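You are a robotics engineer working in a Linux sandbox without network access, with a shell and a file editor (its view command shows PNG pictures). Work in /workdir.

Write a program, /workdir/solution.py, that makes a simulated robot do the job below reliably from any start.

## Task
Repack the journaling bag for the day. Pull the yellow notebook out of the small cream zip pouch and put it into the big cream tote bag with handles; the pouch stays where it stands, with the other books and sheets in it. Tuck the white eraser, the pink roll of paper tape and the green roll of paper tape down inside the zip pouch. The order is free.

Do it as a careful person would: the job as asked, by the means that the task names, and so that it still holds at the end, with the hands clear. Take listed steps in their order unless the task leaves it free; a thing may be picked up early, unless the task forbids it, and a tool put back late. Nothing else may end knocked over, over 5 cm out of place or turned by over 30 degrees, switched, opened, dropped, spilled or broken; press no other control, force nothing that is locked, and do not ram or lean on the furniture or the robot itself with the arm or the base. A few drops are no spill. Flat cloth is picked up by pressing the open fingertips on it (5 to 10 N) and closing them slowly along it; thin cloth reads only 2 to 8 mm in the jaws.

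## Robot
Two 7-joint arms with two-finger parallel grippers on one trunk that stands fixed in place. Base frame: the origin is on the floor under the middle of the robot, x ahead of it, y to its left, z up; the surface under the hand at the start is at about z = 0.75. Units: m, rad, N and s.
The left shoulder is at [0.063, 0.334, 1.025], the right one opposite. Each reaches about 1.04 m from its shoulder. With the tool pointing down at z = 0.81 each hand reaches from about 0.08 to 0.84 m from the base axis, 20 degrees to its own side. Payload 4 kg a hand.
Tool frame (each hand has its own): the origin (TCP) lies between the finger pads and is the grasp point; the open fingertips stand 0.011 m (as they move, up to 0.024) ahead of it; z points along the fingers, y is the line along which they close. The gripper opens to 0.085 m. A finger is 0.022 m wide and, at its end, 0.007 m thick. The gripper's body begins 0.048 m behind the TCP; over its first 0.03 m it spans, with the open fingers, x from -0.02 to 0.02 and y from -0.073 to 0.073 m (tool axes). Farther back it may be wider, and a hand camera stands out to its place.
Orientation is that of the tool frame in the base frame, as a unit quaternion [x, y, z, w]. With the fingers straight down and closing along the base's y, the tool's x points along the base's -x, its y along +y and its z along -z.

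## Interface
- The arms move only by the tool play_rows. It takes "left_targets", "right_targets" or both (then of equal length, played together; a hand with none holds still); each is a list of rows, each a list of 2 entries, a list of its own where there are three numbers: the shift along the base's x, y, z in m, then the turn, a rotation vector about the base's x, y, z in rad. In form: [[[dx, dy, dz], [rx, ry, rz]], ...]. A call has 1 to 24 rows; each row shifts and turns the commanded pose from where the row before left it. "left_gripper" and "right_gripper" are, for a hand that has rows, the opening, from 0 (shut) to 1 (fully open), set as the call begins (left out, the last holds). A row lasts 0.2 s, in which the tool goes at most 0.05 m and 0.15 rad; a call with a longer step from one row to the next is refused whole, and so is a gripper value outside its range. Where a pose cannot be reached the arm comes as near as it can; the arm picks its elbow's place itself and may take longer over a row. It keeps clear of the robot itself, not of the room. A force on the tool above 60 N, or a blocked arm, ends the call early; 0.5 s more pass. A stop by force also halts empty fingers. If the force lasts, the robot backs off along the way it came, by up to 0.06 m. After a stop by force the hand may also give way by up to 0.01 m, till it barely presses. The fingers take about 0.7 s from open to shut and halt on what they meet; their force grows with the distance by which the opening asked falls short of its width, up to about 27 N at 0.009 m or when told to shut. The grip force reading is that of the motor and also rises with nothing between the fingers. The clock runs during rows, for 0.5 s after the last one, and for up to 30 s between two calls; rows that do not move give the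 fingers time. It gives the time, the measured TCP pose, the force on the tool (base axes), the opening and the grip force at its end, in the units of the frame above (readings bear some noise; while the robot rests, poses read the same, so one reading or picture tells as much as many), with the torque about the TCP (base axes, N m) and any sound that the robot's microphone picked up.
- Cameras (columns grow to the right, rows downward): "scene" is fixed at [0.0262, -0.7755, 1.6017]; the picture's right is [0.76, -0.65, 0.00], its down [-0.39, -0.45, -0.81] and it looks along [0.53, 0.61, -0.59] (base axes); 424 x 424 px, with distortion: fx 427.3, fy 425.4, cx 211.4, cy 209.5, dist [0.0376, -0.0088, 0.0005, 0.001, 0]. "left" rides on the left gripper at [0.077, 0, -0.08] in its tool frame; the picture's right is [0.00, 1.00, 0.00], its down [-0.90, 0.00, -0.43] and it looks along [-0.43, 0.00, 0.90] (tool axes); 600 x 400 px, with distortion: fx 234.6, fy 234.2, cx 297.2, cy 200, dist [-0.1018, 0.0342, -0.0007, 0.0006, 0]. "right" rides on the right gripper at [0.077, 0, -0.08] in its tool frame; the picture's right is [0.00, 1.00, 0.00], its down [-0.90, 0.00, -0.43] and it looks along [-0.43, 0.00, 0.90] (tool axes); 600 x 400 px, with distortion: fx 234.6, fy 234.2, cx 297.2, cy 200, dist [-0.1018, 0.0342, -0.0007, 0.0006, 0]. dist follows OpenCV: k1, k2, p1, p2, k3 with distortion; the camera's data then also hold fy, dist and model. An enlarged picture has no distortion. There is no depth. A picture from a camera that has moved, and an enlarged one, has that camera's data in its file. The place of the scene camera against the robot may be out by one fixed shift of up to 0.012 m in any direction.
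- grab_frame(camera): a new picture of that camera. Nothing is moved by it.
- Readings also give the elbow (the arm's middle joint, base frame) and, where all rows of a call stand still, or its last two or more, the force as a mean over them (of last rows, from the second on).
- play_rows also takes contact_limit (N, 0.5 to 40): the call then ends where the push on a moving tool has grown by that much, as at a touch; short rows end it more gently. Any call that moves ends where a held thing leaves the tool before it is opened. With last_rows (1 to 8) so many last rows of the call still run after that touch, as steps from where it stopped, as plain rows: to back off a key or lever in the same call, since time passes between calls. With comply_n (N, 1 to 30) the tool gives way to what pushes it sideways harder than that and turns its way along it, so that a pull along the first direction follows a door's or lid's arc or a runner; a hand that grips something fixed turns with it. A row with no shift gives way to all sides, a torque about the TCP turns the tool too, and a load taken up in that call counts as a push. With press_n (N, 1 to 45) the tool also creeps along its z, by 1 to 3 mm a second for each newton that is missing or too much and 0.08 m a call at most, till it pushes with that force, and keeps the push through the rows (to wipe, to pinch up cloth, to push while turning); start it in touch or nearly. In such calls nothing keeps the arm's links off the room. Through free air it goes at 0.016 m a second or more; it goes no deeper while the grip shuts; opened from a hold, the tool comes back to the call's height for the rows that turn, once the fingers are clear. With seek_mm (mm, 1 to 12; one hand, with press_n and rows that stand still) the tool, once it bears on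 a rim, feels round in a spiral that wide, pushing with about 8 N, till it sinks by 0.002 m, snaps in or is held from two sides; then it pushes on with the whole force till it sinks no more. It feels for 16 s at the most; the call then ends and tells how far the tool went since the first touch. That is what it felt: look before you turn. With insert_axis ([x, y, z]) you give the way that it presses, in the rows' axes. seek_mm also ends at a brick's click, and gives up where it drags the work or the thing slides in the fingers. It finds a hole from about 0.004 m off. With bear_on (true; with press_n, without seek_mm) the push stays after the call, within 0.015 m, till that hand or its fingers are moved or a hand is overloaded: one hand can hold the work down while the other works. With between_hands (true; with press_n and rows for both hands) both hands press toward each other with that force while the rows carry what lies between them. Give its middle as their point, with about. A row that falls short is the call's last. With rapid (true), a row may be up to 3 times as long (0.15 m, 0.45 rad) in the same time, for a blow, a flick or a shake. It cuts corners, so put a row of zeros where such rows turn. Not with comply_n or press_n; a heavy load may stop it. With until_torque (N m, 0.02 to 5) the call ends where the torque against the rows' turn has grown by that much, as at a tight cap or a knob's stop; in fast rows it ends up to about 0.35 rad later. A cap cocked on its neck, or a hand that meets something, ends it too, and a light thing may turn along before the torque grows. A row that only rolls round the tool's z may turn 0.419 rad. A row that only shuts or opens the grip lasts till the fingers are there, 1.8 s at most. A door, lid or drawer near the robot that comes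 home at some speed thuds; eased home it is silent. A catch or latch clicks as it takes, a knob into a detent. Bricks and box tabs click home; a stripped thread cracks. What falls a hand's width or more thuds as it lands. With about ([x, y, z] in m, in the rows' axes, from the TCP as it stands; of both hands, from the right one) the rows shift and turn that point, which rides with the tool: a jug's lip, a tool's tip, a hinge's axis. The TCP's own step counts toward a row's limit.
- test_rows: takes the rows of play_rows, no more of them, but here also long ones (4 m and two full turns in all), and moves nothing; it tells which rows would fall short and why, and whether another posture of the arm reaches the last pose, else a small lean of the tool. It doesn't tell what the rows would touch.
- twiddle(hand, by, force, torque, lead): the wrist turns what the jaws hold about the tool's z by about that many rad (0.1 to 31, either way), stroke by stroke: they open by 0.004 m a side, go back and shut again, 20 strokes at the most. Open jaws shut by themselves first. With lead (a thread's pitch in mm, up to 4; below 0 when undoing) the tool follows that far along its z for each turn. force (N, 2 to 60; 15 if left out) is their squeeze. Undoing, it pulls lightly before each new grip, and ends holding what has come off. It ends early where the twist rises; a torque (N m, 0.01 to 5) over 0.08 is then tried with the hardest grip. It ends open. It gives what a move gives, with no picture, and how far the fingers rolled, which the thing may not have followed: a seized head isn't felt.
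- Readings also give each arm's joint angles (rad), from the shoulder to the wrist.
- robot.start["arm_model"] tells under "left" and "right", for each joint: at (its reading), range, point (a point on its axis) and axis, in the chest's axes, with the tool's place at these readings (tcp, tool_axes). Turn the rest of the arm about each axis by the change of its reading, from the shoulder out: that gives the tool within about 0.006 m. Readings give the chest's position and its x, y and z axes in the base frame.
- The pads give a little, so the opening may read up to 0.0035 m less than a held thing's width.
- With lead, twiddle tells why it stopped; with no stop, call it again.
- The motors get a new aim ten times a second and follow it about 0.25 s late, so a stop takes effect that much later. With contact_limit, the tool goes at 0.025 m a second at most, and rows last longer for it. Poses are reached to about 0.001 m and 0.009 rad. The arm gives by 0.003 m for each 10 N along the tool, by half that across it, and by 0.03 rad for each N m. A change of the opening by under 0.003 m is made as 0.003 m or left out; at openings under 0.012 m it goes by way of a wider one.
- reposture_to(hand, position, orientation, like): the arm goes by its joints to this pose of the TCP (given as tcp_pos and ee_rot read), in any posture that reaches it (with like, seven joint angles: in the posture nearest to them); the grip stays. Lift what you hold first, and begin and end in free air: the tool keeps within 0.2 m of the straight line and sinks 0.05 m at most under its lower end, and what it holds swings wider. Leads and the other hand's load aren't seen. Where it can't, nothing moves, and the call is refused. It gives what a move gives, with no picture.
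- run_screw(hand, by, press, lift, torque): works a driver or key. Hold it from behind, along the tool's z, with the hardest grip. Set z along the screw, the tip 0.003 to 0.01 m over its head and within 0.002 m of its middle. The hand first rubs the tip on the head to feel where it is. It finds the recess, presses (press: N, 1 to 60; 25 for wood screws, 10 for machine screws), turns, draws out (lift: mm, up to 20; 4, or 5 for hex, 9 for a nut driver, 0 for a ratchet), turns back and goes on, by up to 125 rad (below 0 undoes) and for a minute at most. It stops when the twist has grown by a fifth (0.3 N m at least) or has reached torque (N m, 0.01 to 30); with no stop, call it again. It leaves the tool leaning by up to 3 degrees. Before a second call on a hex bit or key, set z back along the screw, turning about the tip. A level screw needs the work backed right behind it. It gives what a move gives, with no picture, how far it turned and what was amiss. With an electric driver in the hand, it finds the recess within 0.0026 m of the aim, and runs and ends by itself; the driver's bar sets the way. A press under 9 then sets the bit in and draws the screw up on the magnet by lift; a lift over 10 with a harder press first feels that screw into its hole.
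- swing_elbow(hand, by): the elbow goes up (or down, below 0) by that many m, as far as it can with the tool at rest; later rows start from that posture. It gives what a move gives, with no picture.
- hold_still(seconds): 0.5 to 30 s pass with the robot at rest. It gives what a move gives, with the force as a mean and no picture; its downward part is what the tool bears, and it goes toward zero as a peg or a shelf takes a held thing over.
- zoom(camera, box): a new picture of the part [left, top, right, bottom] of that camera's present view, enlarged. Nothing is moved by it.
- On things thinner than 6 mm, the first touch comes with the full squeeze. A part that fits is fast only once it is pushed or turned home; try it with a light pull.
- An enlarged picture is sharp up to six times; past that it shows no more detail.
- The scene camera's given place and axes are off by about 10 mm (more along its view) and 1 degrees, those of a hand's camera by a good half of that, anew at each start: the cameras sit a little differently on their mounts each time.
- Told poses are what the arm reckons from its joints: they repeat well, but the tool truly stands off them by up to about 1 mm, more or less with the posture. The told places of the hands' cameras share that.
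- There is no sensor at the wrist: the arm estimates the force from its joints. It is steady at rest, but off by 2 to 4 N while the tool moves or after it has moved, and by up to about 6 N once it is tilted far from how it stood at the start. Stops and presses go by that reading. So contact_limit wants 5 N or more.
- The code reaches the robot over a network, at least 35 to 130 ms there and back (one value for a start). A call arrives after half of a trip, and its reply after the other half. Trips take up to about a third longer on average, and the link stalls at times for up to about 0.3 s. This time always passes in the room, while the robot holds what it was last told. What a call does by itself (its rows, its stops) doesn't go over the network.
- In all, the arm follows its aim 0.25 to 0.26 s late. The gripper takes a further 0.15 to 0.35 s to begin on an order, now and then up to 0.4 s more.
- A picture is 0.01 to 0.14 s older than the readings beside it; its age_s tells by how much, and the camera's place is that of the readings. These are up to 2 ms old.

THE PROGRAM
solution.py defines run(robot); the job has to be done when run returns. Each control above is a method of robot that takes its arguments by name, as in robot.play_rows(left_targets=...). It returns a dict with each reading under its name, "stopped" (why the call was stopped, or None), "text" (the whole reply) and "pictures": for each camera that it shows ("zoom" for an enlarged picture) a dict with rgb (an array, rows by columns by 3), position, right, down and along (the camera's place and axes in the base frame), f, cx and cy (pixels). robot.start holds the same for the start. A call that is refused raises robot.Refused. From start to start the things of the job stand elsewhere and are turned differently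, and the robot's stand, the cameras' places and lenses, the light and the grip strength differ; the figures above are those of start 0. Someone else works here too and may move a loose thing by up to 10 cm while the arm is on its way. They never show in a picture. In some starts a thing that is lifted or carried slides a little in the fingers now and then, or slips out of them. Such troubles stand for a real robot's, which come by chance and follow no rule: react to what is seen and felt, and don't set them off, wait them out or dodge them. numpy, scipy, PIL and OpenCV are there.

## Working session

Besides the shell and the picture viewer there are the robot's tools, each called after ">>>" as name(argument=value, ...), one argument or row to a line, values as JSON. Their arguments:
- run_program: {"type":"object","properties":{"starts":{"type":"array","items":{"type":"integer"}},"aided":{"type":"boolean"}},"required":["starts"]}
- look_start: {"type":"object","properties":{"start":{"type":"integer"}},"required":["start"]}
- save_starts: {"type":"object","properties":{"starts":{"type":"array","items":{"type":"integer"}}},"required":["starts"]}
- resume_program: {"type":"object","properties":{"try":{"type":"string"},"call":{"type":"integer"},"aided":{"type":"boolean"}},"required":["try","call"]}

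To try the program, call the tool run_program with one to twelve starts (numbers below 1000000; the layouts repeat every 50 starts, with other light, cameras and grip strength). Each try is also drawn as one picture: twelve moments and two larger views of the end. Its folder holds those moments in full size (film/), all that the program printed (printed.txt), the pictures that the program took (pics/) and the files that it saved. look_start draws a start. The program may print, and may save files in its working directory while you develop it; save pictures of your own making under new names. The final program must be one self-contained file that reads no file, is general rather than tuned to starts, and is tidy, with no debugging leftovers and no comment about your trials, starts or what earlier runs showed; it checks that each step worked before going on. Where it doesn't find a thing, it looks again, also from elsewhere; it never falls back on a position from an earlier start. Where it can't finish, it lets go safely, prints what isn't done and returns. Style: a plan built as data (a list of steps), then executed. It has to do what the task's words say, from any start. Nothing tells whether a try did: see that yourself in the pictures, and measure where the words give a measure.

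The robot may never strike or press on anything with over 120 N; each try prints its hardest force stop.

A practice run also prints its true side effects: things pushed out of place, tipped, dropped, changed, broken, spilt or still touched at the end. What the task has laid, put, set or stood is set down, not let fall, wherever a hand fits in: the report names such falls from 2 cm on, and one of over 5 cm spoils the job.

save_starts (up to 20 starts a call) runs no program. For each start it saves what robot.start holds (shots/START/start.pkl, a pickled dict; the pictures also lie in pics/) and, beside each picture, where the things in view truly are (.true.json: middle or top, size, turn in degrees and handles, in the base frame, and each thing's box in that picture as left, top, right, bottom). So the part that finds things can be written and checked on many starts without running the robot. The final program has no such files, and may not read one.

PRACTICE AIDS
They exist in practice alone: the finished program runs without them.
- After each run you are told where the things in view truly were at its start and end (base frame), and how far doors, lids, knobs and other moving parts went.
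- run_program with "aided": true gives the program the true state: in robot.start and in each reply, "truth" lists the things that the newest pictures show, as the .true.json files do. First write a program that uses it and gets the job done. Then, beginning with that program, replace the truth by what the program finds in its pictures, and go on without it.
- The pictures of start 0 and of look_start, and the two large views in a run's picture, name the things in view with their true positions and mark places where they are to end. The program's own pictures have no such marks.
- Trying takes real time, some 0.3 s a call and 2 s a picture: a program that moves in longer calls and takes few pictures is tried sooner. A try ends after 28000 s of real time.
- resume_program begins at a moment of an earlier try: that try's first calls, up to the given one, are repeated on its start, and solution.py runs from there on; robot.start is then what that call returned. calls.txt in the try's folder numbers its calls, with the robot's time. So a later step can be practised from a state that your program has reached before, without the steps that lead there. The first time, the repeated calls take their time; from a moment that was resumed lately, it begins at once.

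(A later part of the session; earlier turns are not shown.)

```bash
cd /workdir; ls runs | tail -20; wc -l dev/*.py; cat dev/build.sh
```

```text
030_start246
031_start246
032_start246
033_start246
034_start251
034_start252
034_start257
034_start260
034_start262
034_start280
034_start281
034_start284
034_start285
034_start293
034_start294
034_start296
035_start251
035_start257
035_start280
035_start296
   220 dev/aid1.py
   233 dev/aid2.py
   151 dev/arm.py
   101 dev/base.py
   119 dev/cam.py
    22 dev/d2.py
    29 dev/data.py
    99 dev/dbg.py
    26 dev/e1.py
    23 dev/e10.py
    38 dev/e2.py
    20 dev/e3.py
    17 dev/e4.py
    17 dev/e5.py
    18 dev/e6.py
    25 dev/e7.py
     5 dev/e8.py
    33 dev/e9.py
    40 dev/feas.py
   181 dev/find.py
   157 dev/find_v2.py
   164 dev/find_v3.py
    20 dev/geo.py
    15 dev/grid.py
   135 dev/head.py
   644 dev/job.py
   436 dev/job_v1.py
   552 dev/job_v2.py
   594 dev/job_v3.py
    11 dev/lay.py
  1230 dev/lib.py
    10 dev/mont.py
    12 dev/show.py
    10 dev/t1.py
     8 dev/t10.py
    13 dev/t11.py
    24 dev/t12.py
    13 dev/t13.py
    20 dev/t14.py
    39 dev/t15.py
    30 dev/t16.py
    18 dev/t17.py
    16 dev/t18.py
    19 dev/t19.py
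    32 dev/t2.py
    22 dev/t20.py
    15 dev/t21.py
    22 dev/t22.py
    17 dev/t23.py
    17 dev/t24.py
    13 dev/t3.py
    22 dev/t4.py
     8 dev/t5.py
    11 dev/t6.py
    20 dev/t7.py
    15 dev/t8.py
    20 dev/t9.py
    19 dev/x1.py
    23 dev/x2.py
    34 dev/x3.py
    22 dev/x4.py
    13 dev/x5.py
    32 dev/x6.py
    13 dev/x7.py
     2 dev/x7h.py
  5999 total
cd /workdir/dev; cat head.py arm.py cam.py find.py job.py > lib.py; cat lib.py dbg.py > ../solution.py; python -m py_compile ../solution.py
```

```bash
cd /workdir/dev; cat head.py arm.py cam.py
```

```text
"""Repack the journaling bag: yellow notebook into the tote, eraser and tape rolls into the zip pouch."""
from contextlib import suppress
from dataclasses import dataclass, replace
from functools import cache
from itertools import combinations, product

import cv2
import numpy as np
from scipy import ndimage
from scipy.optimize import least_squares
from scipy.spatial.transform import Rotation

rad = np.radians
UP = np.array([0.0, 0.0, 1.0])
DESK = 0.75
BOOK_TOPS = DESK + 0.1045

FINGERS_DOWN = Rotation.from_quat([1, 0, 0, 0])
CAMERA = np.array([0.077, 0.0, -0.08])
CAMERA_TILT = rad(25.5)
FULL_OPENING = 0.085
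TIP_AHEAD = 0.024
TIP_HALF_WIDTH = 0.011
WRIST = np.array([0.0, 0.0, -0.309])
NEAREST_WRIST, FARTHEST_WRIST = 0.28, 0.725
# Spheres that cover a hand: x, y, z in the tool frame, and radius.
HAND = np.array([[0, 0.035, 0.005, 0.018], [0, -0.035, 0.005, 0.018], [0, 0.048, -0.05, 0.025], [0, -0.048, -0.05, 0.025],
                 [0, 0, -0.1, 0.045], [0, 0, -0.16, 0.045], [0, 0, -0.23, 0.05], [0, 0, -0.31, 0.06],
                 [0.077, 0, -0.085, 0.03], [0.06, 0, -0.17, 0.045]])


class Trouble(Exception):
    """A step did not work out."""


class Lost(Trouble):
    """A thing is not to be found, so that trying again is of no use."""


# ---------------------------------------------------------------- geometry

def wrap(angle, period=2 * np.pi):
    return (angle + period / 2) % period - period / 2


def toward(angle):
    return np.array([np.cos(angle), np.sin(angle), 0.0])


def bearing(vector):
    return np.arctan2(vector[1], vector[0])


def raised_to(place, z):
    return np.array([place[0], place[1], z])


@dataclass(eq=False)
class Pose:
    """A tool pose. The camera is on the side of the heading, and a positive pitch leans the fingers that way."""
    pos: np.ndarray
    heading: float = 0.0
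    pitch: float = 0.0
    roll: float = 0.0

    @classmethod
    def of(cls, pos, rot):
        heading, nod, roll = (rot * FINGERS_DOWN.inv()).as_euler('ZYX')
        return cls(np.array(pos, float), heading, -nod, roll)

    @classmethod
    def putting(cls, tool_point, place, *angles):
        """The pose with these angles that brings a point of the tool frame to a place."""
        return cls(place - cls(np.zeros(3), *angles).point(tool_point), *angles)

    @property
    def rot(self):
        return Rotation.from_euler('ZYX', [self.heading, -self.pitch, self.roll]) * FINGERS_DOWN

    def point(self, tool_point):
        return self.pos + self.rot.apply(tool_point)

    def local(self, place):
        return self.rot.inv().apply(place - self.pos)

    def moved(self, shift):
        return replace(self, pos=self.pos + shift)

    def at_height(self, z):
        return replace(self, pos=raised_to(self.pos, z))


@dataclass(eq=False)
class Thing:
    """An upright box: the middle of its top, the direction of its length, its size, and how well a picture fitted it."""
    top: np.ndarray
    yaw: float
    size: np.ndarray
    score: float = 0.0

    @property
    def floor(self):
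        return self.top[2] - self.size[2]

    @property
    def is_raised(self):
        return self.floor > DESK + 0.01

    @property
    def is_on_edge(self):
        return self.size[2] > self.size[1]

    @property
    def is_round(self):
        return self.size[0] == self.size[1]

    @property
    def along(self):
        return toward(self.yaw)

    @property
    def across(self):
        return toward(self.yaw + np.pi / 2)

    def distance(self, points):
        d = points - self.top
        outside = np.stack([abs(d @ self.along) - self.size[0] / 2, abs(d @ self.across) - self.size[1] / 2, d[..., 2]])
        return np.linalg.norm(np.maximum(outside, 0), axis=0)


def clearance(pose, things, spheres=HAND):
    centres = pose.point(spheres[:, :3])
    return min(((thing.distance(centres) - spheres[:, 3]).min() for thing in things), default=1.0)


# ---------------------------------------------------------------- arms


class Arm:
    """One arm: its readings, and moves along lists of poses."""

    def __init__(self, robot, hand, readings):
        self.robot, self.hand, self.readings = robot, hand, readings
        self.side = 1 if hand == 'left' else -1
        self.shoulder = np.add(robot.start['chest position'], [0.06, 0.333 * self.side, 0.0])
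        self.mount = np.zeros(6)
        self.asked = FULL_OPENING
        self.rest = Pose(np.array([0.35, 0.48 * self.side, 1.2]), 0.4 * self.side, rad(15))

    def call(self, control, **arguments):
        reply = getattr(self.robot, control)(**arguments)
        self.readings.update(reply)
        return reply

    def read(self, name):
        return self.readings[f'{self.hand}_{name}']

    @property
    def pose(self):
        return Pose.of(self.read('tcp_pos'), Rotation.from_quat(self.read('ee_rot')))

    @property
    def opening(self):
        return self.read('grip_width')

    def stretch(self, pose):
        return np.linalg.norm(pose.point(WRIST) - self.shoulder)

    def twist(self, pose):
        """The heading against the arm's own direction; the wrist cannot turn through half a circle from it."""
        return wrap(pose.heading - bearing(pose.pos - self.shoulder))

    def eased(self, pose, pivot=(0, 0, 0)):
        """The pose, leaned about a point of the tool toward the shoulder if it is out of reach as it stands."""
        place = pose.point(pivot)
        axis = np.cross(pose.point(WRIST) - place, self.shoulder - place)
        nudge = Rotation.from_rotvec(axis / np.linalg.norm(axis) * rad(1))
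        for _ in range(60):
            if self.stretch(pose) <= FARTHEST_WRIST:
                break
            rot = nudge * pose.rot
            pose = Pose.of(place - rot.apply(pivot), rot)
        return pose

    def view(self, place, rise):
        """A pose from which the camera looks down on a place, as nearly from above as the arm reaches."""
        heading = bearing(place - self.shoulder)
        for lean in np.linspace(0, 1, 21):
            spot = place + UP * rise - toward(heading) * 0.2 * lean ** 3
            pose = Pose.putting(CAMERA, spot, heading, CAMERA_TILT + rad(40) * min(1, 1.4 * lean))
            if self.stretch(pose) < FARTHEST_WRIST - 0.02:
                break
        return pose

    def between(self, poses, step, turn):
        """Poses about a step or a turn apart that lead from the first pose through the others."""
        out = [poses[0]]
        for a, b in zip(poses, poses[1:]):
            swing = wrap(bearing(b.pos - self.shoulder) - bearing(a.pos - self.shoulder))
            turns = np.array([self.twist(b) - self.twist(a) + swing, b.pitch - a.pitch, b.roll - a.roll])
            if abs(wrap(turns[0])) < 0.3:
                turns[0] = wrap(turns[0])
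            angle = np.hypot(abs(turns[0]) + abs(turns[2]), turns[1])
            count = int(max(np.linalg.norm(b.pos - a.pos) / step, angle / turn)) + 1
            for share in np.arange(1, count) / count:
                angles = np.add([a.heading, a.pitch, a.roll], share * turns)
                out.append(self.eased(Pose(a.pos + share * (b.pos - a.pos), *angles)))
            out.append(b)
        return out

    def rows(self, poses, step, turn):
        rows = []
        path = self.between([self.pose, *poses], step, turn)
        for a, b in zip(path, path[1:]):
            shift, rotation = b.pos - a.pos, (b.rot * a.rot.inv()).as_rotvec()
            parts = int(np.linalg.norm(rotation) / (turn * 1.14)) + 1
            rows += [[(shift / parts).tolist(), (rotation / parts).tolist()]] * parts
        return rows

    def can_follow(self, poses):
        try:
            reply = self.robot.test_rows(**{f'{self.hand}_targets': self.rows(poses, 0.5, 0.7)})
        except self.robot.Refused:
            return False
        return 'fall short' not in reply['text']

    def follow(self, poses, step=0.04, turn=0.13, opening=None, **options):
        """Goes through the poses. Returns why the move was stopped, or None."""
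        rows = self.rows(poses, step, turn)
        if opening is not None:
            self.asked = opening
            options[f'{self.hand}_gripper'] = opening / FULL_OPENING
        for first in range(0, len(rows), 24):
            reply = self.call('play_rows', **{f'{self.hand}_targets': rows[first:first + 24]}, **options)
            if reply['stopped'] or 'out of reach' in reply['text']:
                return reply['stopped']
        return None

    def go(self, poses, **options):
        """Goes through the poses in free air and makes sure that it got to the last."""
        for way in (poses, poses[-1:]):
            stopped = self.follow(way, **options)
            if stopped:
                raise Trouble(f'the {self.hand} arm was stopped: {stopped}')
            if self.is_at(poses[-1]):
                return
            if not self.is_at(poses[-1], 0.025, 0.15):
                break
        raise Trouble(f'the {self.hand} arm fell short')

    def is_at(self, goal, shift=0.006, turn=0.04):
        now = self.pose
        return np.linalg.norm(now.pos - goal.pos) < shift and (now.rot * goal.rot.inv()).magnitude() < turn

    def settle(self, goal):
        for _ in range(2):
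            if not self.is_at(goal, 0.0006, 0.006):
                self.go([goal])

    def lower(self, goal, beyond=0.0, slack=0.003, step=0.003, limit=5):
        """Feels its way down to a pose, or a little beyond. Returns how far above the pose it came to rest."""
        for _ in range(2):
            self.follow([goal.moved(-UP * beyond)], step=step, contact_limit=limit)
            height = self.pose.pos[2] - goal.pos[2]
            if height < slack:
                break
        return height

    def unwind(self, goal):
        """Goes to a high pose by way of the joints, so that the arm is in its usual posture there."""
        usual = [-self.side * bearing(goal.pos - self.shoulder), 0.3, 0, 1.2, 0, 1.6, -self.side * self.twist(goal)]
        try:
            self.call('reposture_to', hand=self.hand, position=goal.pos.tolist(), orientation=goal.rot.as_quat().tolist(), like=usual)
        except self.robot.Refused:
            self.follow([goal])

    def grip(self, opening):
        self.asked = min(opening, FULL_OPENING)
        still = [[[0, 0, 0], [0, 0, 0]]] * 4
        self.call('play_rows', **{f'{self.hand}_targets': still, f'{self.hand}_gripper': self.asked / FULL_OPENING})

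    def look(self):
        self.call('hold_still', seconds=0.5)
        return Shot(self.call('grab_frame', camera=self.hand)['pictures'][self.hand], self.mount)


# ---------------------------------------------------------------- cameras

class Shot:
    """A picture from a hand camera. The mount is the camera's error: a shift and a turn in its own axes."""

    def __init__(self, picture, mount):
        self.rgb = picture['rgb']
        self.told_place = np.array(picture['position'], float)
        self.told_axes = np.column_stack([picture['right'], picture['down'], picture['along']])
        self.focal = np.array([picture['f'], picture.get('fy') or picture['f']])
        self.middle = np.array([picture['cx'], picture['cy']])
        self.lens = np.zeros(5) if picture.get('dist') is None else np.array(picture['dist'])
        self.mount = mount

    def frame(self, mount=None):
        mount = self.mount if mount is None else mount
        return self.told_place + self.told_axes @ mount[:3], self.told_axes @ Rotation.from_rotvec(mount[3:]).as_matrix()

    @property
    def place(self):
        return self.frame()[0]

    def project(self, points):
        place, axes = self.frame()
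        seen = (points - place) @ axes
        depth = np.maximum(seen[..., 2], 1e-3)
        x, y = seen[..., 0] / depth, seen[..., 1] / depth
        k1, k2, p1, p2, k3 = self.lens
        r = np.minimum(x * x + y * y, 4.0)
        scale = 1 + r * (k1 + r * (k2 + r * k3))
        bent = np.stack([x * scale + 2 * p1 * x * y + p2 * (r + 2 * x * x),
                         y * scale + p1 * (r + 2 * y * y) + 2 * p2 * x * y], -1)
        return bent * self.focal + self.middle

    def flatten(self, grid):
        """The picture's colours at the grid's points, and where these are in view."""
        pixels = self.project(grid.points).astype(np.float32)
        height, width = self.rgb.shape[:2]
        seen = (pixels > 1).all(-1) & (pixels < [width - 2, height - 2]).all(-1)
        spacing = np.linalg.norm(np.diff(pixels, axis=0), axis=-1)[seen[1:]]
        blur = 0.4 * np.median(spacing) if spacing.size else 0
        image = self.rgb.astype(np.float32)
        if blur > 0.5:
            image = cv2.GaussianBlur(image, (0, 0), blur)
        return cv2.remap(image, pixels[..., 0], pixels[..., 1], cv2.INTER_LINEAR, borderMode=cv2.BORDER_REPLICATE), seen


class Grid:
    """Evenly spaced points on a level plane. Rows step along the yaw, columns across it."""

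    def __init__(self, middle, yaw, length, width, cell):
        self.middle, self.yaw, self.cell = np.array(middle, float), yaw, cell
        self.half = np.round(np.array([length, width]) / 2 / cell).astype(int)
        self.points = self.place(np.stack(np.mgrid[:2 * self.half[0] + 1, :2 * self.half[1] + 1], -1))

    def place(self, index):
        offset = (np.asarray(index) - self.half) * self.cell
        return self.middle + offset[..., :1] * toward(self.yaw) + offset[..., 1:] * toward(self.yaw + np.pi / 2)


def blurred(image, sigma):
    return cv2.GaussianBlur(image.astype(np.float32), (0, 0), sigma)


def texture(image):
    """The fine pattern of a picture, free of its lighting."""
    level = np.log(image.mean(-1) + 10)
    detail = blurred(level, 0.8) - blurred(level, 4)
    return np.clip(128 + 45 * detail / np.sqrt(blurred(detail ** 2, 6) + 0.012 ** 2), 0, 255).astype(np.uint8)


def common_points(a, b):
    """Desk-level points at which two shots show the same detail, and how well each pair is fixed along x and y."""
    rise = max(a.place[2], b.place[2]) - DESK
    grid = Grid([*(a.place + b.place)[:2] / 2, DESK], 0, 2.4 * rise, 2.4 * rise, rise / 280)
    (flat_a, seen_a), (flat_b, seen_b) = a.flatten(grid), b.flatten(grid)
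    usable = ndimage.binary_erosion(seen_a & seen_b, iterations=10)
    first, second = texture(flat_a), texture(flat_b)
    corners = cv2.goodFeaturesToTrack(first, 1200, 0.02, 9, mask=usable.astype(np.uint8), blockSize=9)
    if corners is None:
        return np.zeros((0, 3)), np.zeros((0, 3)), np.zeros((0, 2, 2))
    there, found, _ = cv2.calcOpticalFlowPyrLK(first, second, corners, None, winSize=(21, 21), maxLevel=2)
    corners, there = corners[:, 0, ::-1], there[:, 0, ::-1]
    window = np.mgrid[-10:11, -10:11][:, None]
    patches = [ndimage.map_coordinates(image - 128.0, at.T[..., None, None] + window, order=1)
               for image, at in ((first, corners), (second, there))]
    alike = (patches[0] * patches[1]).sum((1, 2)) / (np.prod([np.linalg.norm(p, axis=(1, 2)) for p in patches], 0) + 1)
    slopes = [np.stack(np.gradient(p, axis=(1, 2)), -1) for p in patches]
    shared = np.einsum('nrci,nrcj->nij', *slopes)
    strength, ways = np.linalg.eigh(shared + shared.transpose(0, 2, 1))
    weights = np.clip(strength / (strength[:, 1:] + 1), 0, 1)[..., None] * ways.transpose(0, 2, 1)
    good = (found.ravel() > 0) & (alike > 0.65)
    return grid.place(corners[good]), grid.place(there[good]), weights[good]


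def calibrate(shots):
    """Sets the shots' shared mount so that they agree on where the details of the desk are."""
    mount = shots[0].mount
    for tolerances in ((0.004, 0.0015), (0.0008, 0.0004)):
        pairs = []
        for a, b in combinations(shots, 2):
            *points, weights = common_points(a, b)
            pairs.append((weights, [(s, (p - s.place) @ s.frame()[1]) for s, p in zip((a, b), points)]))

        def misfit(guess, tolerance):
            errors = [guess / [0.008, 0.008, 0.008, 0.012, 0.012, 0.012]]
            for weights, sightings in pairs:
                hits = []
                for shot, rays in sightings:
                    place, axes = shot.frame(guess)
                    rays = rays @ axes.T
                    hits.append(place[:2] + rays[:, :2] * (DESK - place[2]) / rays[:, 2:])
                errors.append(np.einsum('nij,nj->ni', weights, hits[0] - hits[1]).ravel() / tolerance)
            return np.concatenate(errors)

        for tolerance in tolerances:
            mount[:] = least_squares(misfit, mount, loss='cauchy', x_scale=1e-3, args=(tolerance,)).x
```

```bash
cd /workdir/dev; cat find.py
```

```text
# ---------------------------------------------------------------- finding things

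BRIGHTER = (1.0, 1.0, 1.0)
REDDER = (8.0, -8.0, 0.0)
LESS_RED = (-8.0, 8.0, 0.0)
YELLOWER = (3.0, 3.0, -6.0)
WHITER = (0.0, 0.0, 3.0)
# Tape colours, as the logarithms of red over green and of green over blue.
TINTS = {'pink': (0.2, 0.02), 'green': (-0.11, 0.08), 'yellow': (0.1, 0.28)}


def edges(corners, colour, count):
    """Probes along a line of corners (mm). To the left of the line the colour is stronger than to its right."""
    corners = np.array(corners, float) / 1000
    run = np.r_[0, np.cumsum(np.linalg.norm(np.diff(corners, axis=0), axis=1))]
    marks = np.linspace(0, run[-1], count + 1)
    stops = np.column_stack([np.interp(marks, run, column) for column in corners.T])
    return [((a + b) / 2, bearing(b - a) + np.pi / 2, colour) for a, b in zip(stops, stops[1:])]


def stripe(corners, colour, count, width):
    """Probes along both sides of a stripe of that colour and width (mm)."""
    return [(point - width / 2000 * toward(inward)[:2], inward, colour)
            for point, normal, _ in edges(corners, colour, count) for inward in (normal, normal + np.pi)]


def ring(radius, colour, count, width):
    return stripe([radius * toward(angle)[:2] for angle in np.linspace(0, 2 * np.pi, 8 * count)], colour, count, width)


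def rectangle(u0, u1, v0, v1, colour, along, across):
    corners = [(u0, v0), (u1, v0), (u1, v1), (u0, v1), (u0, v0)]
    return [probe for i, count in enumerate([along, across] * 2) for probe in edges(corners[i:i + 2], colour, count)]


@dataclass(eq=False)
class Model:
    """What a thing's top looks like: its edges, the turn after which it looks the same, and the score it must reach."""
    name: str
    size: np.ndarray
    probes: list
    period: float
    least: float
    tint: str = None
    floor: float = DESK

    @property
    def level(self):
        return self.floor + self.size[2]

    def ways_to_lie(self):
        """The models of a small thing that lies flat on the desk, stands on edge there, or lies on the books."""
        half_length, _, half_thickness = self.size * 500
        narrow = rectangle(-half_length, half_length, -half_thickness, half_thickness, BRIGHTER, 8, 5)
        return [self, replace(self, size=self.size[[0, 2, 1]], probes=narrow, period=np.pi, least=0.72), replace(self, floor=BOOK_TOPS)]


POUCH_RIM = [(-95, 7.5), (-75, 18.5), (-60, 24), (-40, 27.5), (-5, 30), (35, 33), (55, 30), (65, 26), (87, 3),
             (55, -23.5), (35, -32.5), (15, -36.5), (-5, -37), (-25, -35), (-45, -29.5), (-65, -20.5), (-95, -1)]
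PINK_ROLL = Model('pink roll', np.array([0.042, 0.042, 0.015]), ring(18, BRIGHTER, 24, 6), 0, 0.52, 'pink')
GREEN_ROLL = replace(PINK_ROLL, name='green roll', tint='green')
ERASER = Model('eraser', np.array([0.062, 0.022, 0.012]), rectangle(-31, 31, -11, 11, BRIGHTER, 10, 6), np.pi, 0.7)
POUCH = Model('pouch', np.array([0.21, 0.07, 0.125]), stripe(POUCH_RIM, BRIGHTER, 32, 5.5), 2 * np.pi, 0.5)
NOTEBOOK = Model('yellow notebook', np.array([0.156, 0.0132, 0.109]), rectangle(-78, 78, -6.6, 6.6, YELLOWER, 16, 3), np.pi, 0.45)
MEMO = Model('white memo book', np.array([0.146, 0.0125, BOOK_TOPS - DESK]), rectangle(-73, 73, -6.25, 6.25, WHITER, 16, 2), np.pi, 0.55)
# The tote is found by the red planner with a strap that stands in it.
PLANNER = Model('tote', np.array([0.184, 0.036, 0.136]),
                rectangle(-13, 13, -14, 14, REDDER, 0, 6) + stripe([(-90, 0), (90, 0)], REDDER, 8, 36)
                + rectangle(-85, -15, -14, 14, LESS_RED, 4, 0) + rectangle(15, 85, -14, 14, LESS_RED, 4, 0)
                + rectangle(-86, 86, -13, 13, BRIGHTER, 0, 3), np.pi, 0.42)


def search(shot, model, grid, turns, count=1):
    """The places on the grid where the model fits best, with scores of at most 1."""
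    flat, seen = shot.flatten(grid)
    slopes = np.gradient(blurred(np.log(flat + 12), 1.0) * 2.8, axis=(0, 1))
    margin = int(max(np.linalg.norm(probe[0]) for probe in model.probes) / grid.cell) + 2
    rows, columns = seen.shape

    @cache
    def response(colour, direction):
        along, across, _ = toward(direction * np.pi / 12)
        contrast = (along * slopes[0] + across * slopes[1]) @ np.float32(colour)
        return np.pad((np.tanh(contrast) * seen).astype(np.float32), margin)

    best, best_turn = np.full(seen.shape, -np.inf, np.float32), np.zeros(seen.shape)
    for turn in turns:
        total = np.zeros_like(best)
        for point, normal, colour in model.probes:
            offset = point[0] * toward(turn) + point[1] * toward(turn + np.pi / 2)
            row, column = np.round(offset[:2] / grid.cell).astype(int) + margin
            total += response(colour, round((normal + turn) * 12 / np.pi) % 24)[row:row + rows, column:column + columns]
        best_turn[total > best] = turn
        best = np.maximum(best, total)
    peaks = np.argwhere(best == ndimage.maximum_filter(best, int(0.03 / grid.cell)))
    peaks = peaks[np.argsort(-best[tuple(peaks.T)])[:count]]
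    return [Thing(grid.place(peak), grid.yaw + best_turn[tuple(peak)], model.size, best[tuple(peak)] / len(model.probes))
            for peak in peaks]


def tint_of(shot, roll):
    grid = Grid(roll.top, 0, 0.044, 0.044, 0.001)
    radii = np.linalg.norm(grid.points - roll.top, axis=-1)
    on_tape = radii < 0.006 if roll.is_on_edge else abs(radii - 0.0185) < 0.0015
    tint = -np.diff(np.log(np.median(shot.flatten(grid)[0][on_tape], axis=0) + 8))
    return min(TINTS, key=lambda name: np.linalg.norm(tint - TINTS[name]))


def scan(shot, model, middle, extent):
    """All good fits of the model, at any turn, in a square of the desk."""
    cell = 0.0025 if model.size[0] > 0.1 else 0.002
    turns = np.arange(0, model.period + 1e-6, 2.5 * cell / model.size[0])
    fits = search(shot, model, Grid(raised_to(middle, model.level), 0, extent, extent, cell), turns, 5)
    return [fit for fit in fits if fit.score > model.least and (model.tint is None or tint_of(shot, fit) == model.tint)]


def refine(shot, model, thing, cell=0.0008):
    """Fits the model finely where it is expected. Returns None if it does not fit there."""
    grid = Grid(raised_to(thing.top, model.level), thing.yaw, *(model.size[:2] + 0.025), cell)
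    turns = np.arange(-10, 11) * cell / model.size[0] if model.period else [0]
    fit, = search(shot, model, grid, turns)
    return fit if fit.score > model.least else None


def apart(thing, others):
    return all(np.linalg.norm(thing.top - other.top) > 0.02 for other in others)


def best_of(things):
    return max(filter(None, things), key=lambda thing: thing.score, default=None)


def locate(shot, models, near, plausible=bool):
    """The best fit of any of the models in a close view, up to a hand's width from a place. None if there is none."""
    return best_of(refine(shot, model, fit) for model in models
                   for fit in scan(shot, model, near, 0.26 + model.size[0]) if plausible(fit))


def gap_in(shot, pouch):
    """The gap that the notebook has left in the pouch, to the right of the memo book. None if it does not show."""
    grid = Grid(raised_to(pouch.top + pouch.across * 0.015, BOOK_TOPS), pouch.yaw, 0.2, 0.05, 0.0005)
    memo, = search(shot, MEMO, grid, rad(np.arange(-5, 5.1, 0.25)))
    if memo.score < MEMO.least:
        return None
    grid = Grid(memo.top, memo.yaw, 0.11, 0.07, 0.0004)
    blue = np.median(shot.flatten(grid)[0][..., 2], axis=0)
    slope = ndimage.gaussian_filter1d(np.log(blue + 5), 1.5, order=1)
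    offsets = (np.arange(len(blue)) - grid.half[1]) * grid.cell
    left = offsets[np.argmax(slope * (abs(offsets + MEMO.size[1] / 2) < 0.002))]
    right = offsets[np.argmin(slope * (abs(offsets - left + 0.015) < 0.0058))]
    middle = memo.top + memo.across * (left + right) / 2 + memo.along * ((pouch.top - memo.top) @ memo.along)
    return Thing(middle, memo.yaw, np.array([MEMO.size[0], left - right, MEMO.size[2]]))


class Clutter:
    """Where things lie on the desk: the places that look unlike bare wood in every shot."""

    def __init__(self, shots, loose):
        self.grid = Grid([0.65, 0, DESK + 0.01], 0, 1.1, 2.0, 0.004)
        self.taken = np.ones(self.grid.points.shape[:2], bool)
        for shot in shots:
            flat, seen = shot.flatten(self.grid)
            level = np.log(flat + 8)
            tint = level[..., 0] - level[..., 2]
            contrast = np.sqrt(blurred((level - blurred(level, 2.5)) ** 2, 2).mean(-1))
            self.taken &= ~seen | (abs(tint - np.median(tint[seen])) > 0.3) | (contrast > 0.09)
        for thing in loose:
            self.taken &= thing.distance(self.grid.points) > 0.016

    def share(self, points):
        """The share of these points that have something lying under them."""
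        index = (np.reshape(points, (-1, 3)) - self.grid.middle)[:, :2] / self.grid.cell + self.grid.half
        return ndimage.map_coordinates(self.taken.astype(float), index.T, order=0, cval=1).mean()

    def news(self, earlier):
        """The places where something lies now and nothing did earlier, the largest first."""
        patches, count = ndimage.label(ndimage.binary_opening(self.taken & ~ndimage.binary_dilation(earlier.taken), iterations=2))
        cells = sorted((np.argwhere(patches == number + 1) for number in range(count)), key=len, reverse=True)
        return [self.grid.place(patch.mean(0)) for patch in cells]
```

```bash
cd /workdir/dev; sed -n 1,330p job.py
```

```text
# ---------------------------------------------------------------- grasps

PICK_PITCH = rad(50)
SLOT_SHIFTS = {PINK_ROLL: -0.022, GREEN_ROLL: 0.022, ERASER: 0.0}
# The notebook is turned askew so that it can stand on its neighbours, and then gripped again further down.
NOTEBOOK_SKEW, REGRIP = rad(9), 0.019
# The notebook's way into the tote: its lower edge across the gap, that edge's height over the desk, and its least lean.
INTO_TOTE = [(-0.012, 0.215, 28), (-0.007, 0.12, 25), (-0.003, 0.09, 23), (0.001, 0.03, 20), (0, 0.008, 20)]


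@dataclass(eq=False)
class Grasp:
    """A way to take a thing. Its lead, in the tool frame, is the edge that goes first into the bag.

    A small thing goes into the pouch from one side (1 or -1), at a shift along it and a tilt in degrees.
    With side 0 it is only laid down flat in a better place.
    """
    model: Model
    item: Thing
    arm: Arm
    pose: Pose
    width: float
    lead: np.ndarray
    side: int = 0
    shift: float = 0.0
    tilt: float = 0.0
    cost: float = 0.0

    def leading(self, place, turn=0.0):
        """The grasp's pose, turned about the vertical, with its lead at a place."""
        return Pose.putting(self.lead, place, self.pose.heading + turn, self.pose.pitch, self.pose.roll)

    def made_at(self, pose):
        """The same thing, where it is, gripped with the hand at another pose."""
        return replace(self, pose=pose, lead=pose.local(self.pose.point(self.lead)))


def side_grasps(model, arm, item, pitch):
    """Grasps on the sides of a small thing. The slanted ones leave its far part free."""
    if item.is_round:
        ways = [(heading, *item.size[:2]) for heading in rad(np.arange(0, 360, 15))]
    else:
        quarters = (1, 3) if item.is_on_edge else range(4)
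        ways = [(item.yaw + quarter * np.pi / 2, *np.roll(item.size[:2], quarter)) for quarter in quarters]
    for heading, length, width in ways:
        inset = 0 if item.is_round else min(0.015, 0.28 * length)
        back = (0.0126 + inset) * np.sin(pitch) / np.sin(PICK_PITCH)
        height = TIP_AHEAD * np.cos(pitch) + TIP_HALF_WIDTH * np.sin(pitch)
        pose = Pose(raised_to(item.top - toward(heading) * back, item.floor + height), heading, pitch)
        lead = pose.local(raised_to(item.top + toward(heading) * length / 2, item.floor))
        yield Grasp(model, item, arm, pose, width, lead, cost=0.8 * (width > length))


def tips_height(pose):
    return min(pose.point([x, 0, TIP_AHEAD])[2] for x in (-TIP_HALF_WIDTH, TIP_HALF_WIDTH))


def in_gap(grasp, gap, tilt, depth):
    """The pose that holds an item on edge, tilted back by some degrees, in the middle of the gap and so deep in it."""
    heading = gap.yaw + grasp.side * np.pi / 2
    across = (depth * np.tan(rad(tilt)) - grasp.model.size[2] * np.cos(rad(tilt))) / 2
    return Pose.putting(grasp.lead, gap.top + toward(heading) * across - UP * depth, heading, PICK_PITCH + rad(tilt - 90))


def way_into_gap(grasp, gap):
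    """Poses that drive the item's lower edge between the books like a wedge, and then stand it upright there."""
    wedged = in_gap(grasp, gap, grasp.tilt, grasp.model.size[2] * np.sin(rad(grasp.tilt)) + 0.002)
    way = [wedged.moved(UP * (BOOK_TOPS + 0.004 - wedged.point(grasp.lead)[2])), wedged]
    for tilt, wanted in ((22, 0.011), (13, 0.011), (4, 0.022)):
        free = tips_height(in_gap(grasp, gap, tilt, 0)) - BOOK_TOPS
        if free > 0.008:
            way.append(in_gap(grasp, gap, tilt, min(wanted, free)))
    return way


def book_grasp(arm, book, pitch):
    """A pinch on the strip by which the notebook stands above its neighbours, with the fingertips on these."""
    along = toward(wrap(book.yaw, np.pi))
    corner = raised_to(book.top, BOOK_TOPS) - along * (0.011 - 0.006 * min(1, pitch / rad(20)))
    pose = Pose.putting([-TIP_HALF_WIDTH, 0, TIP_AHEAD], corner, bearing(along), pitch)
    return Grasp(NOTEBOOK, book, arm, pose, book.size[1], pose.local(raised_to(book.top, DESK)), cost=(pitch / rad(20)) ** 2)


def into_tote(planner):
    """The level direction in which one crosses the tote from its front to the planner."""
    return toward(wrap(planner.yaw - np.pi / 2, np.pi))


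def way_into_tote(grasp, planner, offset=0.0):
    """Poses that slide the held notebook down in front of the tote's books, and its last lean. None if out of reach."""
    arm, inward = grasp.arm, into_tote(planner)
    heading = bearing(inward) - arm.side * np.pi / 2
    way = []
    for across, height, least in INTO_TOTE:
        place = raised_to(planner.top + inward * (across + offset - 0.054) - toward(heading) * 0.008, DESK + height)
        for lean in rad(np.arange(least, 50)):
            rot = Rotation.from_euler('ZXY', [heading, arm.side * lean, -grasp.pose.pitch]) * FINGERS_DOWN
            pose = Pose.of(place - rot.apply(grasp.lead), rot)
            if arm.stretch(pose) < FARTHEST_WRIST:
                break
        else:
            return None
        way.append(pose)
    return way, lean


# ---------------------------------------------------------------- the job

class Job:
    def __init__(self, robot):
        self.robot = robot
        readings = dict(robot.start)
        self.arms = [Arm(robot, hand, readings) for hand in ('left', 'right')]
        self.places = {}
        self.clues = {}
        self.lookalikes = {}
        self.clutter = None
        self.held = None
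        self.detour_cost = 0.0

    # Moving about

    @property
    def bags(self):
        if POUCH not in self.places or PLANNER not in self.places:
            return []
        pouch, planner = self.places[POUCH], self.places[PLANNER]
        tote = Thing(raised_to(planner.top - into_tote(planner) * 0.045, DESK + 0.21), planner.yaw, np.array([0.28, 0.27, 0.21]))
        return [replace(pouch, top=pouch.top + UP * 0.005), tote]

    def loose(self, but=None):
        return [self.places[model] for model in SLOT_SHIFTS if model in self.places and model is not but]

    def route(self, start, goal):
        """Up, across and down to the goal, as low as clears the bags."""
        arm = self.arm
        spheres = np.vstack([HAND, [*self.held.lead, 0.02]]) if self.held else HAND
        for height in (0.93, 0.97, 1.01, 1.05, 1.1):
            way = [arm.eased(pose.at_height(max(height, pose.pos[2]))) for pose in (start, goal)]
            if min(clearance(pose, self.bags, spheres) for pose in arm.between(way, 0.04, 0.2)) > 0.035:
                break
        return way + [goal]

    def travel(self, goal, **options):
        near = self.arm.is_at(goal, 0.045, 0.6)
        self.arm.go([goal] if near else self.route(self.arm.pose, goal), **options)

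    def park(self):
        arm = self.arm
        arm.follow([arm.eased(arm.pose.at_height(max(arm.pose.pos[2], 1.12)))])
        arm.unwind(arm.rest)

    def use(self, arm):
        if arm is not self.arm:
            self.park()
            self.arm = arm

    # Holding

    def hold(self, grasp):
        self.held = grasp.made_at(self.arm.pose)
        self.check_hold()

    @property
    def holding(self):
        arm = self.arm
        return self.held is not None and arm.asked + 0.0015 < arm.opening and abs(arm.opening - self.held.width) < 0.005

    def check_hold(self):
        if not self.holding:
            raise Trouble('the fingers do not hold it')

    def release(self, room):
        self.held = None
        self.arm.grip(self.arm.opening + room)

    # Looking

    def survey_shots(self, arm):
        y = arm.side * 0.32
        arm.unwind(Pose(np.array([0.45, y, 1.12]), arm.side * np.pi / 2))
        shots = [arm.look()]
        for pose in (Pose(np.array([0.5, y, 1.2]), 0, rad(28)), Pose(np.array([0.66, 0.8 * y, 1.17]), -0.2 * arm.side, rad(48))):
            arm.follow([pose])
            shots.append(arm.look())
        arm.follow([arm.rest])
        return shots

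    def fits(self, model, shots):
        return sorted((fit for shot in shots for fit in scan(shot, model, shot.place + [0.1, 0, 0], 1.2)), key=lambda fit: -fit.score)

    def survey(self):
        """Notes the best fit of each model. The other fits are other things that look like it."""
        shots = []
        for arm in self.arms:
            own = [Shot(self.robot.start['pictures'][arm.hand], arm.mount), *self.survey_shots(arm)]
            calibrate(own)
            shots += own
        for model in (POUCH, PLANNER, *SLOT_SHIFTS):
            fits = self.fits(model, shots)
            self.lookalikes[model] = [fit for fit in fits if fits[0].distance(fit.top) > 0.12]
            if fits:
                self.places[model] = fits[0]
            elif model not in SLOT_SHIFTS:
                raise Trouble(f'the {model.name} is not in sight')
        self.clutter = Clutter(shots, self.loose())

    def is_plausible(self, model, fit):
        if not apart(fit, self.lookalikes[model] + self.loose(model)):
            return False
        if model not in SLOT_SHIFTS:
            return True
        over_pouch = self.places[POUCH].distance(fit.top) == 0
        under = Grid(fit.top, fit.yaw, *fit.size[:2], 0.004).points
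        return over_pouch == fit.is_raised and not (fit.is_on_edge and self.clutter.share(under) > 0.7)

    def spot(self, model, shot, near):
        """Notes where the shot shows a thing, if it does so near a place."""
        models = model.ways_to_lie() if model in SLOT_SHIFTS else [model]
        thing = locate(shot, models, near, lambda fit: self.is_plausible(model, fit))
        if thing:
            self.places[model] = thing
        return thing

    def sight(self, model, shot):
        """Returns how far the shot shows a thing to be from its last place, or infinity if it is not seen."""
        before = self.places[model]
        thing = self.spot(model, shot, before.top)
        if thing is None:
            return np.inf
        turn = 0 if thing.is_round else abs(wrap(thing.yaw - before.yaw, model.period or np.pi))
        return np.linalg.norm(thing.top - before.top) + turn * model.size[0] / 2 + abs(thing.size - before.size).sum()

    def lose(self, model, clue):
        self.places.pop(model, None)
        self.clues[model] = raised_to(clue, DESK)

    def likely_spots(self, model):
        """Where a lost thing was last, and then what a new look over the whole desk suggests."""
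        if model in self.clues:
            yield self.clues[model]
        self.park()
        shots = [shot for arm in self.arms for shot in self.survey_shots(arm)]
        yield from [fit.top for fit in self.fits(model, shots) if self.is_plausible(model, fit)][:2]
        yield from Clutter(shots, self.loose()).news(self.clutter)[:3]
        yield raised_to(self.places[POUCH].top, DESK)

    def search(self, model):
        for spot in self.likely_spots(model):
            self.use(min(self.arms, key=lambda arm: np.linalg.norm(spot - arm.shoulder) - 0.2 * (arm is self.arm)))
            with suppress(Trouble):
                self.travel(self.arm.view(spot, 0.34))
            if self.spot(model, self.arm.look(), spot):
                return
        raise Lost(f'the {model.name} is nowhere to be seen')

    def look_closely(self, model, view):
        """A shot of a bag from the pose that view(place, extra height) gives, taken again if the bag has moved."""
        extra = 0.0
        for attempt in range(4):
            self.travel(view(self.places[model], extra), step=0.03, turn=0.12)
            shot = self.arm.look()
            moved = self.sight(model, shot)
            if moved < 0.025 and (not extra or attempt == 3):
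                return shot
            extra = 0.1 if moved == np.inf else 0.0
        raise Trouble(f'the {model.name} is not where it was')

    def look_into_tote(self):
        return self.look_closely(PLANNER, lambda planner, extra: self.arm.view(planner.top - [0.07 + extra, 0, 0], 0.32 + extra))

    def look_into_pouch(self):
        return self.look_closely(POUCH, lambda pouch, extra: self.arm.view(pouch.top, 0.2 + extra))

    # The notebook

    def choose_book_grasp(self, arms, book):
        options = []
        for arm, pitch in product(arms, rad(np.arange(0, 40, 5))):
            grasp = book_grasp(arm, book, pitch)
            way = way_into_tote(grasp.made_at(grasp.pose.moved(-UP * REGRIP)), self.places[PLANNER])
            foot = raised_to(book.top, BOOK_TOPS + 0.012)
            if way and max(arm.stretch(grasp.leading(foot, turn)) for turn in (0, NOTEBOOK_SKEW)) < FARTHEST_WRIST:
                options.append(replace(grasp, cost=grasp.cost + ((way[1] - rad(20)) / rad(7)) ** 2))
        if not options:
            raise Trouble('no arm reaches both the pouch and the tote')
        return min(options, key=lambda grasp: grasp.cost)

    def find_notebook(self, model, shot):
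        book = refine(shot, model, self.places[POUCH], 0.0005)
        if book is None:
            raise Trouble('it does not show in the pouch')
        return book

    def pinch_notebook(self, model):
        pouch = self.places[POUCH]
        self.use(self.choose_book_grasp(self.arms, replace(pouch, size=model.size)).arm)
        arm = self.arm
        self.look_into_tote()
        grasp = self.choose_book_grasp([arm], self.find_notebook(model, self.look_into_pouch()))
        arm.go([grasp.pose.moved(UP * 0.06), grasp.pose.moved(UP * 0.035)], opening=0.022)
        book = refine(arm.look(), model, Thing(raised_to(grasp.pose.point(grasp.lead), model.level), grasp.pose.heading, model.size), 0.0005)
        if book is None:
            raise Trouble('it is no longer under the fingers')
        self.checked(book, grasp)
        arm.go([grasp.pose.moved(UP * 0.012)], step=0.01)
        arm.settle(grasp.pose.moved(UP * 0.012))
        if arm.lower(grasp.pose, 0.001, 0.002, step=0.002) > 0.002:
            raise Trouble('the fingers did not get down beside it')
        arm.grip(grasp.width - 0.0035)
        self.hold(grasp)

    def checked(self, book, grasp):
        pass

    def lift_notebook(self, model):
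        """Raises the notebook nearly out of its gap, drawing it back from under the end of the zip."""
        arm, grasp, pouch = self.arm, self.held, self.places[POUCH]
        foot = grasp.pose.point(grasp.lead)
        foot_back = foot - pouch.along * np.clip((foot - pouch.top) @ pouch.along + 0.004, -0.01, 0.011)
        arm.go([grasp.leading(0.2 * foot + 0.8 * foot_back + UP * 0.008)], step=0.004)
        arm.go([grasp.leading(raised_to(foot_back, z)) for z in (DESK + 0.04, BOOK_TOPS - 0.015)], step=0.02)
        self.check_hold()

    def stand_notebook(self, model):
        """Turns the notebook askew just over its neighbours, and stands it on them."""
        arm, grasp = self.arm, self.held
        sunk = grasp.leading(arm.pose.point(grasp.lead))
        upright = grasp.leading(raised_to(sunk.point(grasp.lead), BOOK_TOPS - 0.001))
```

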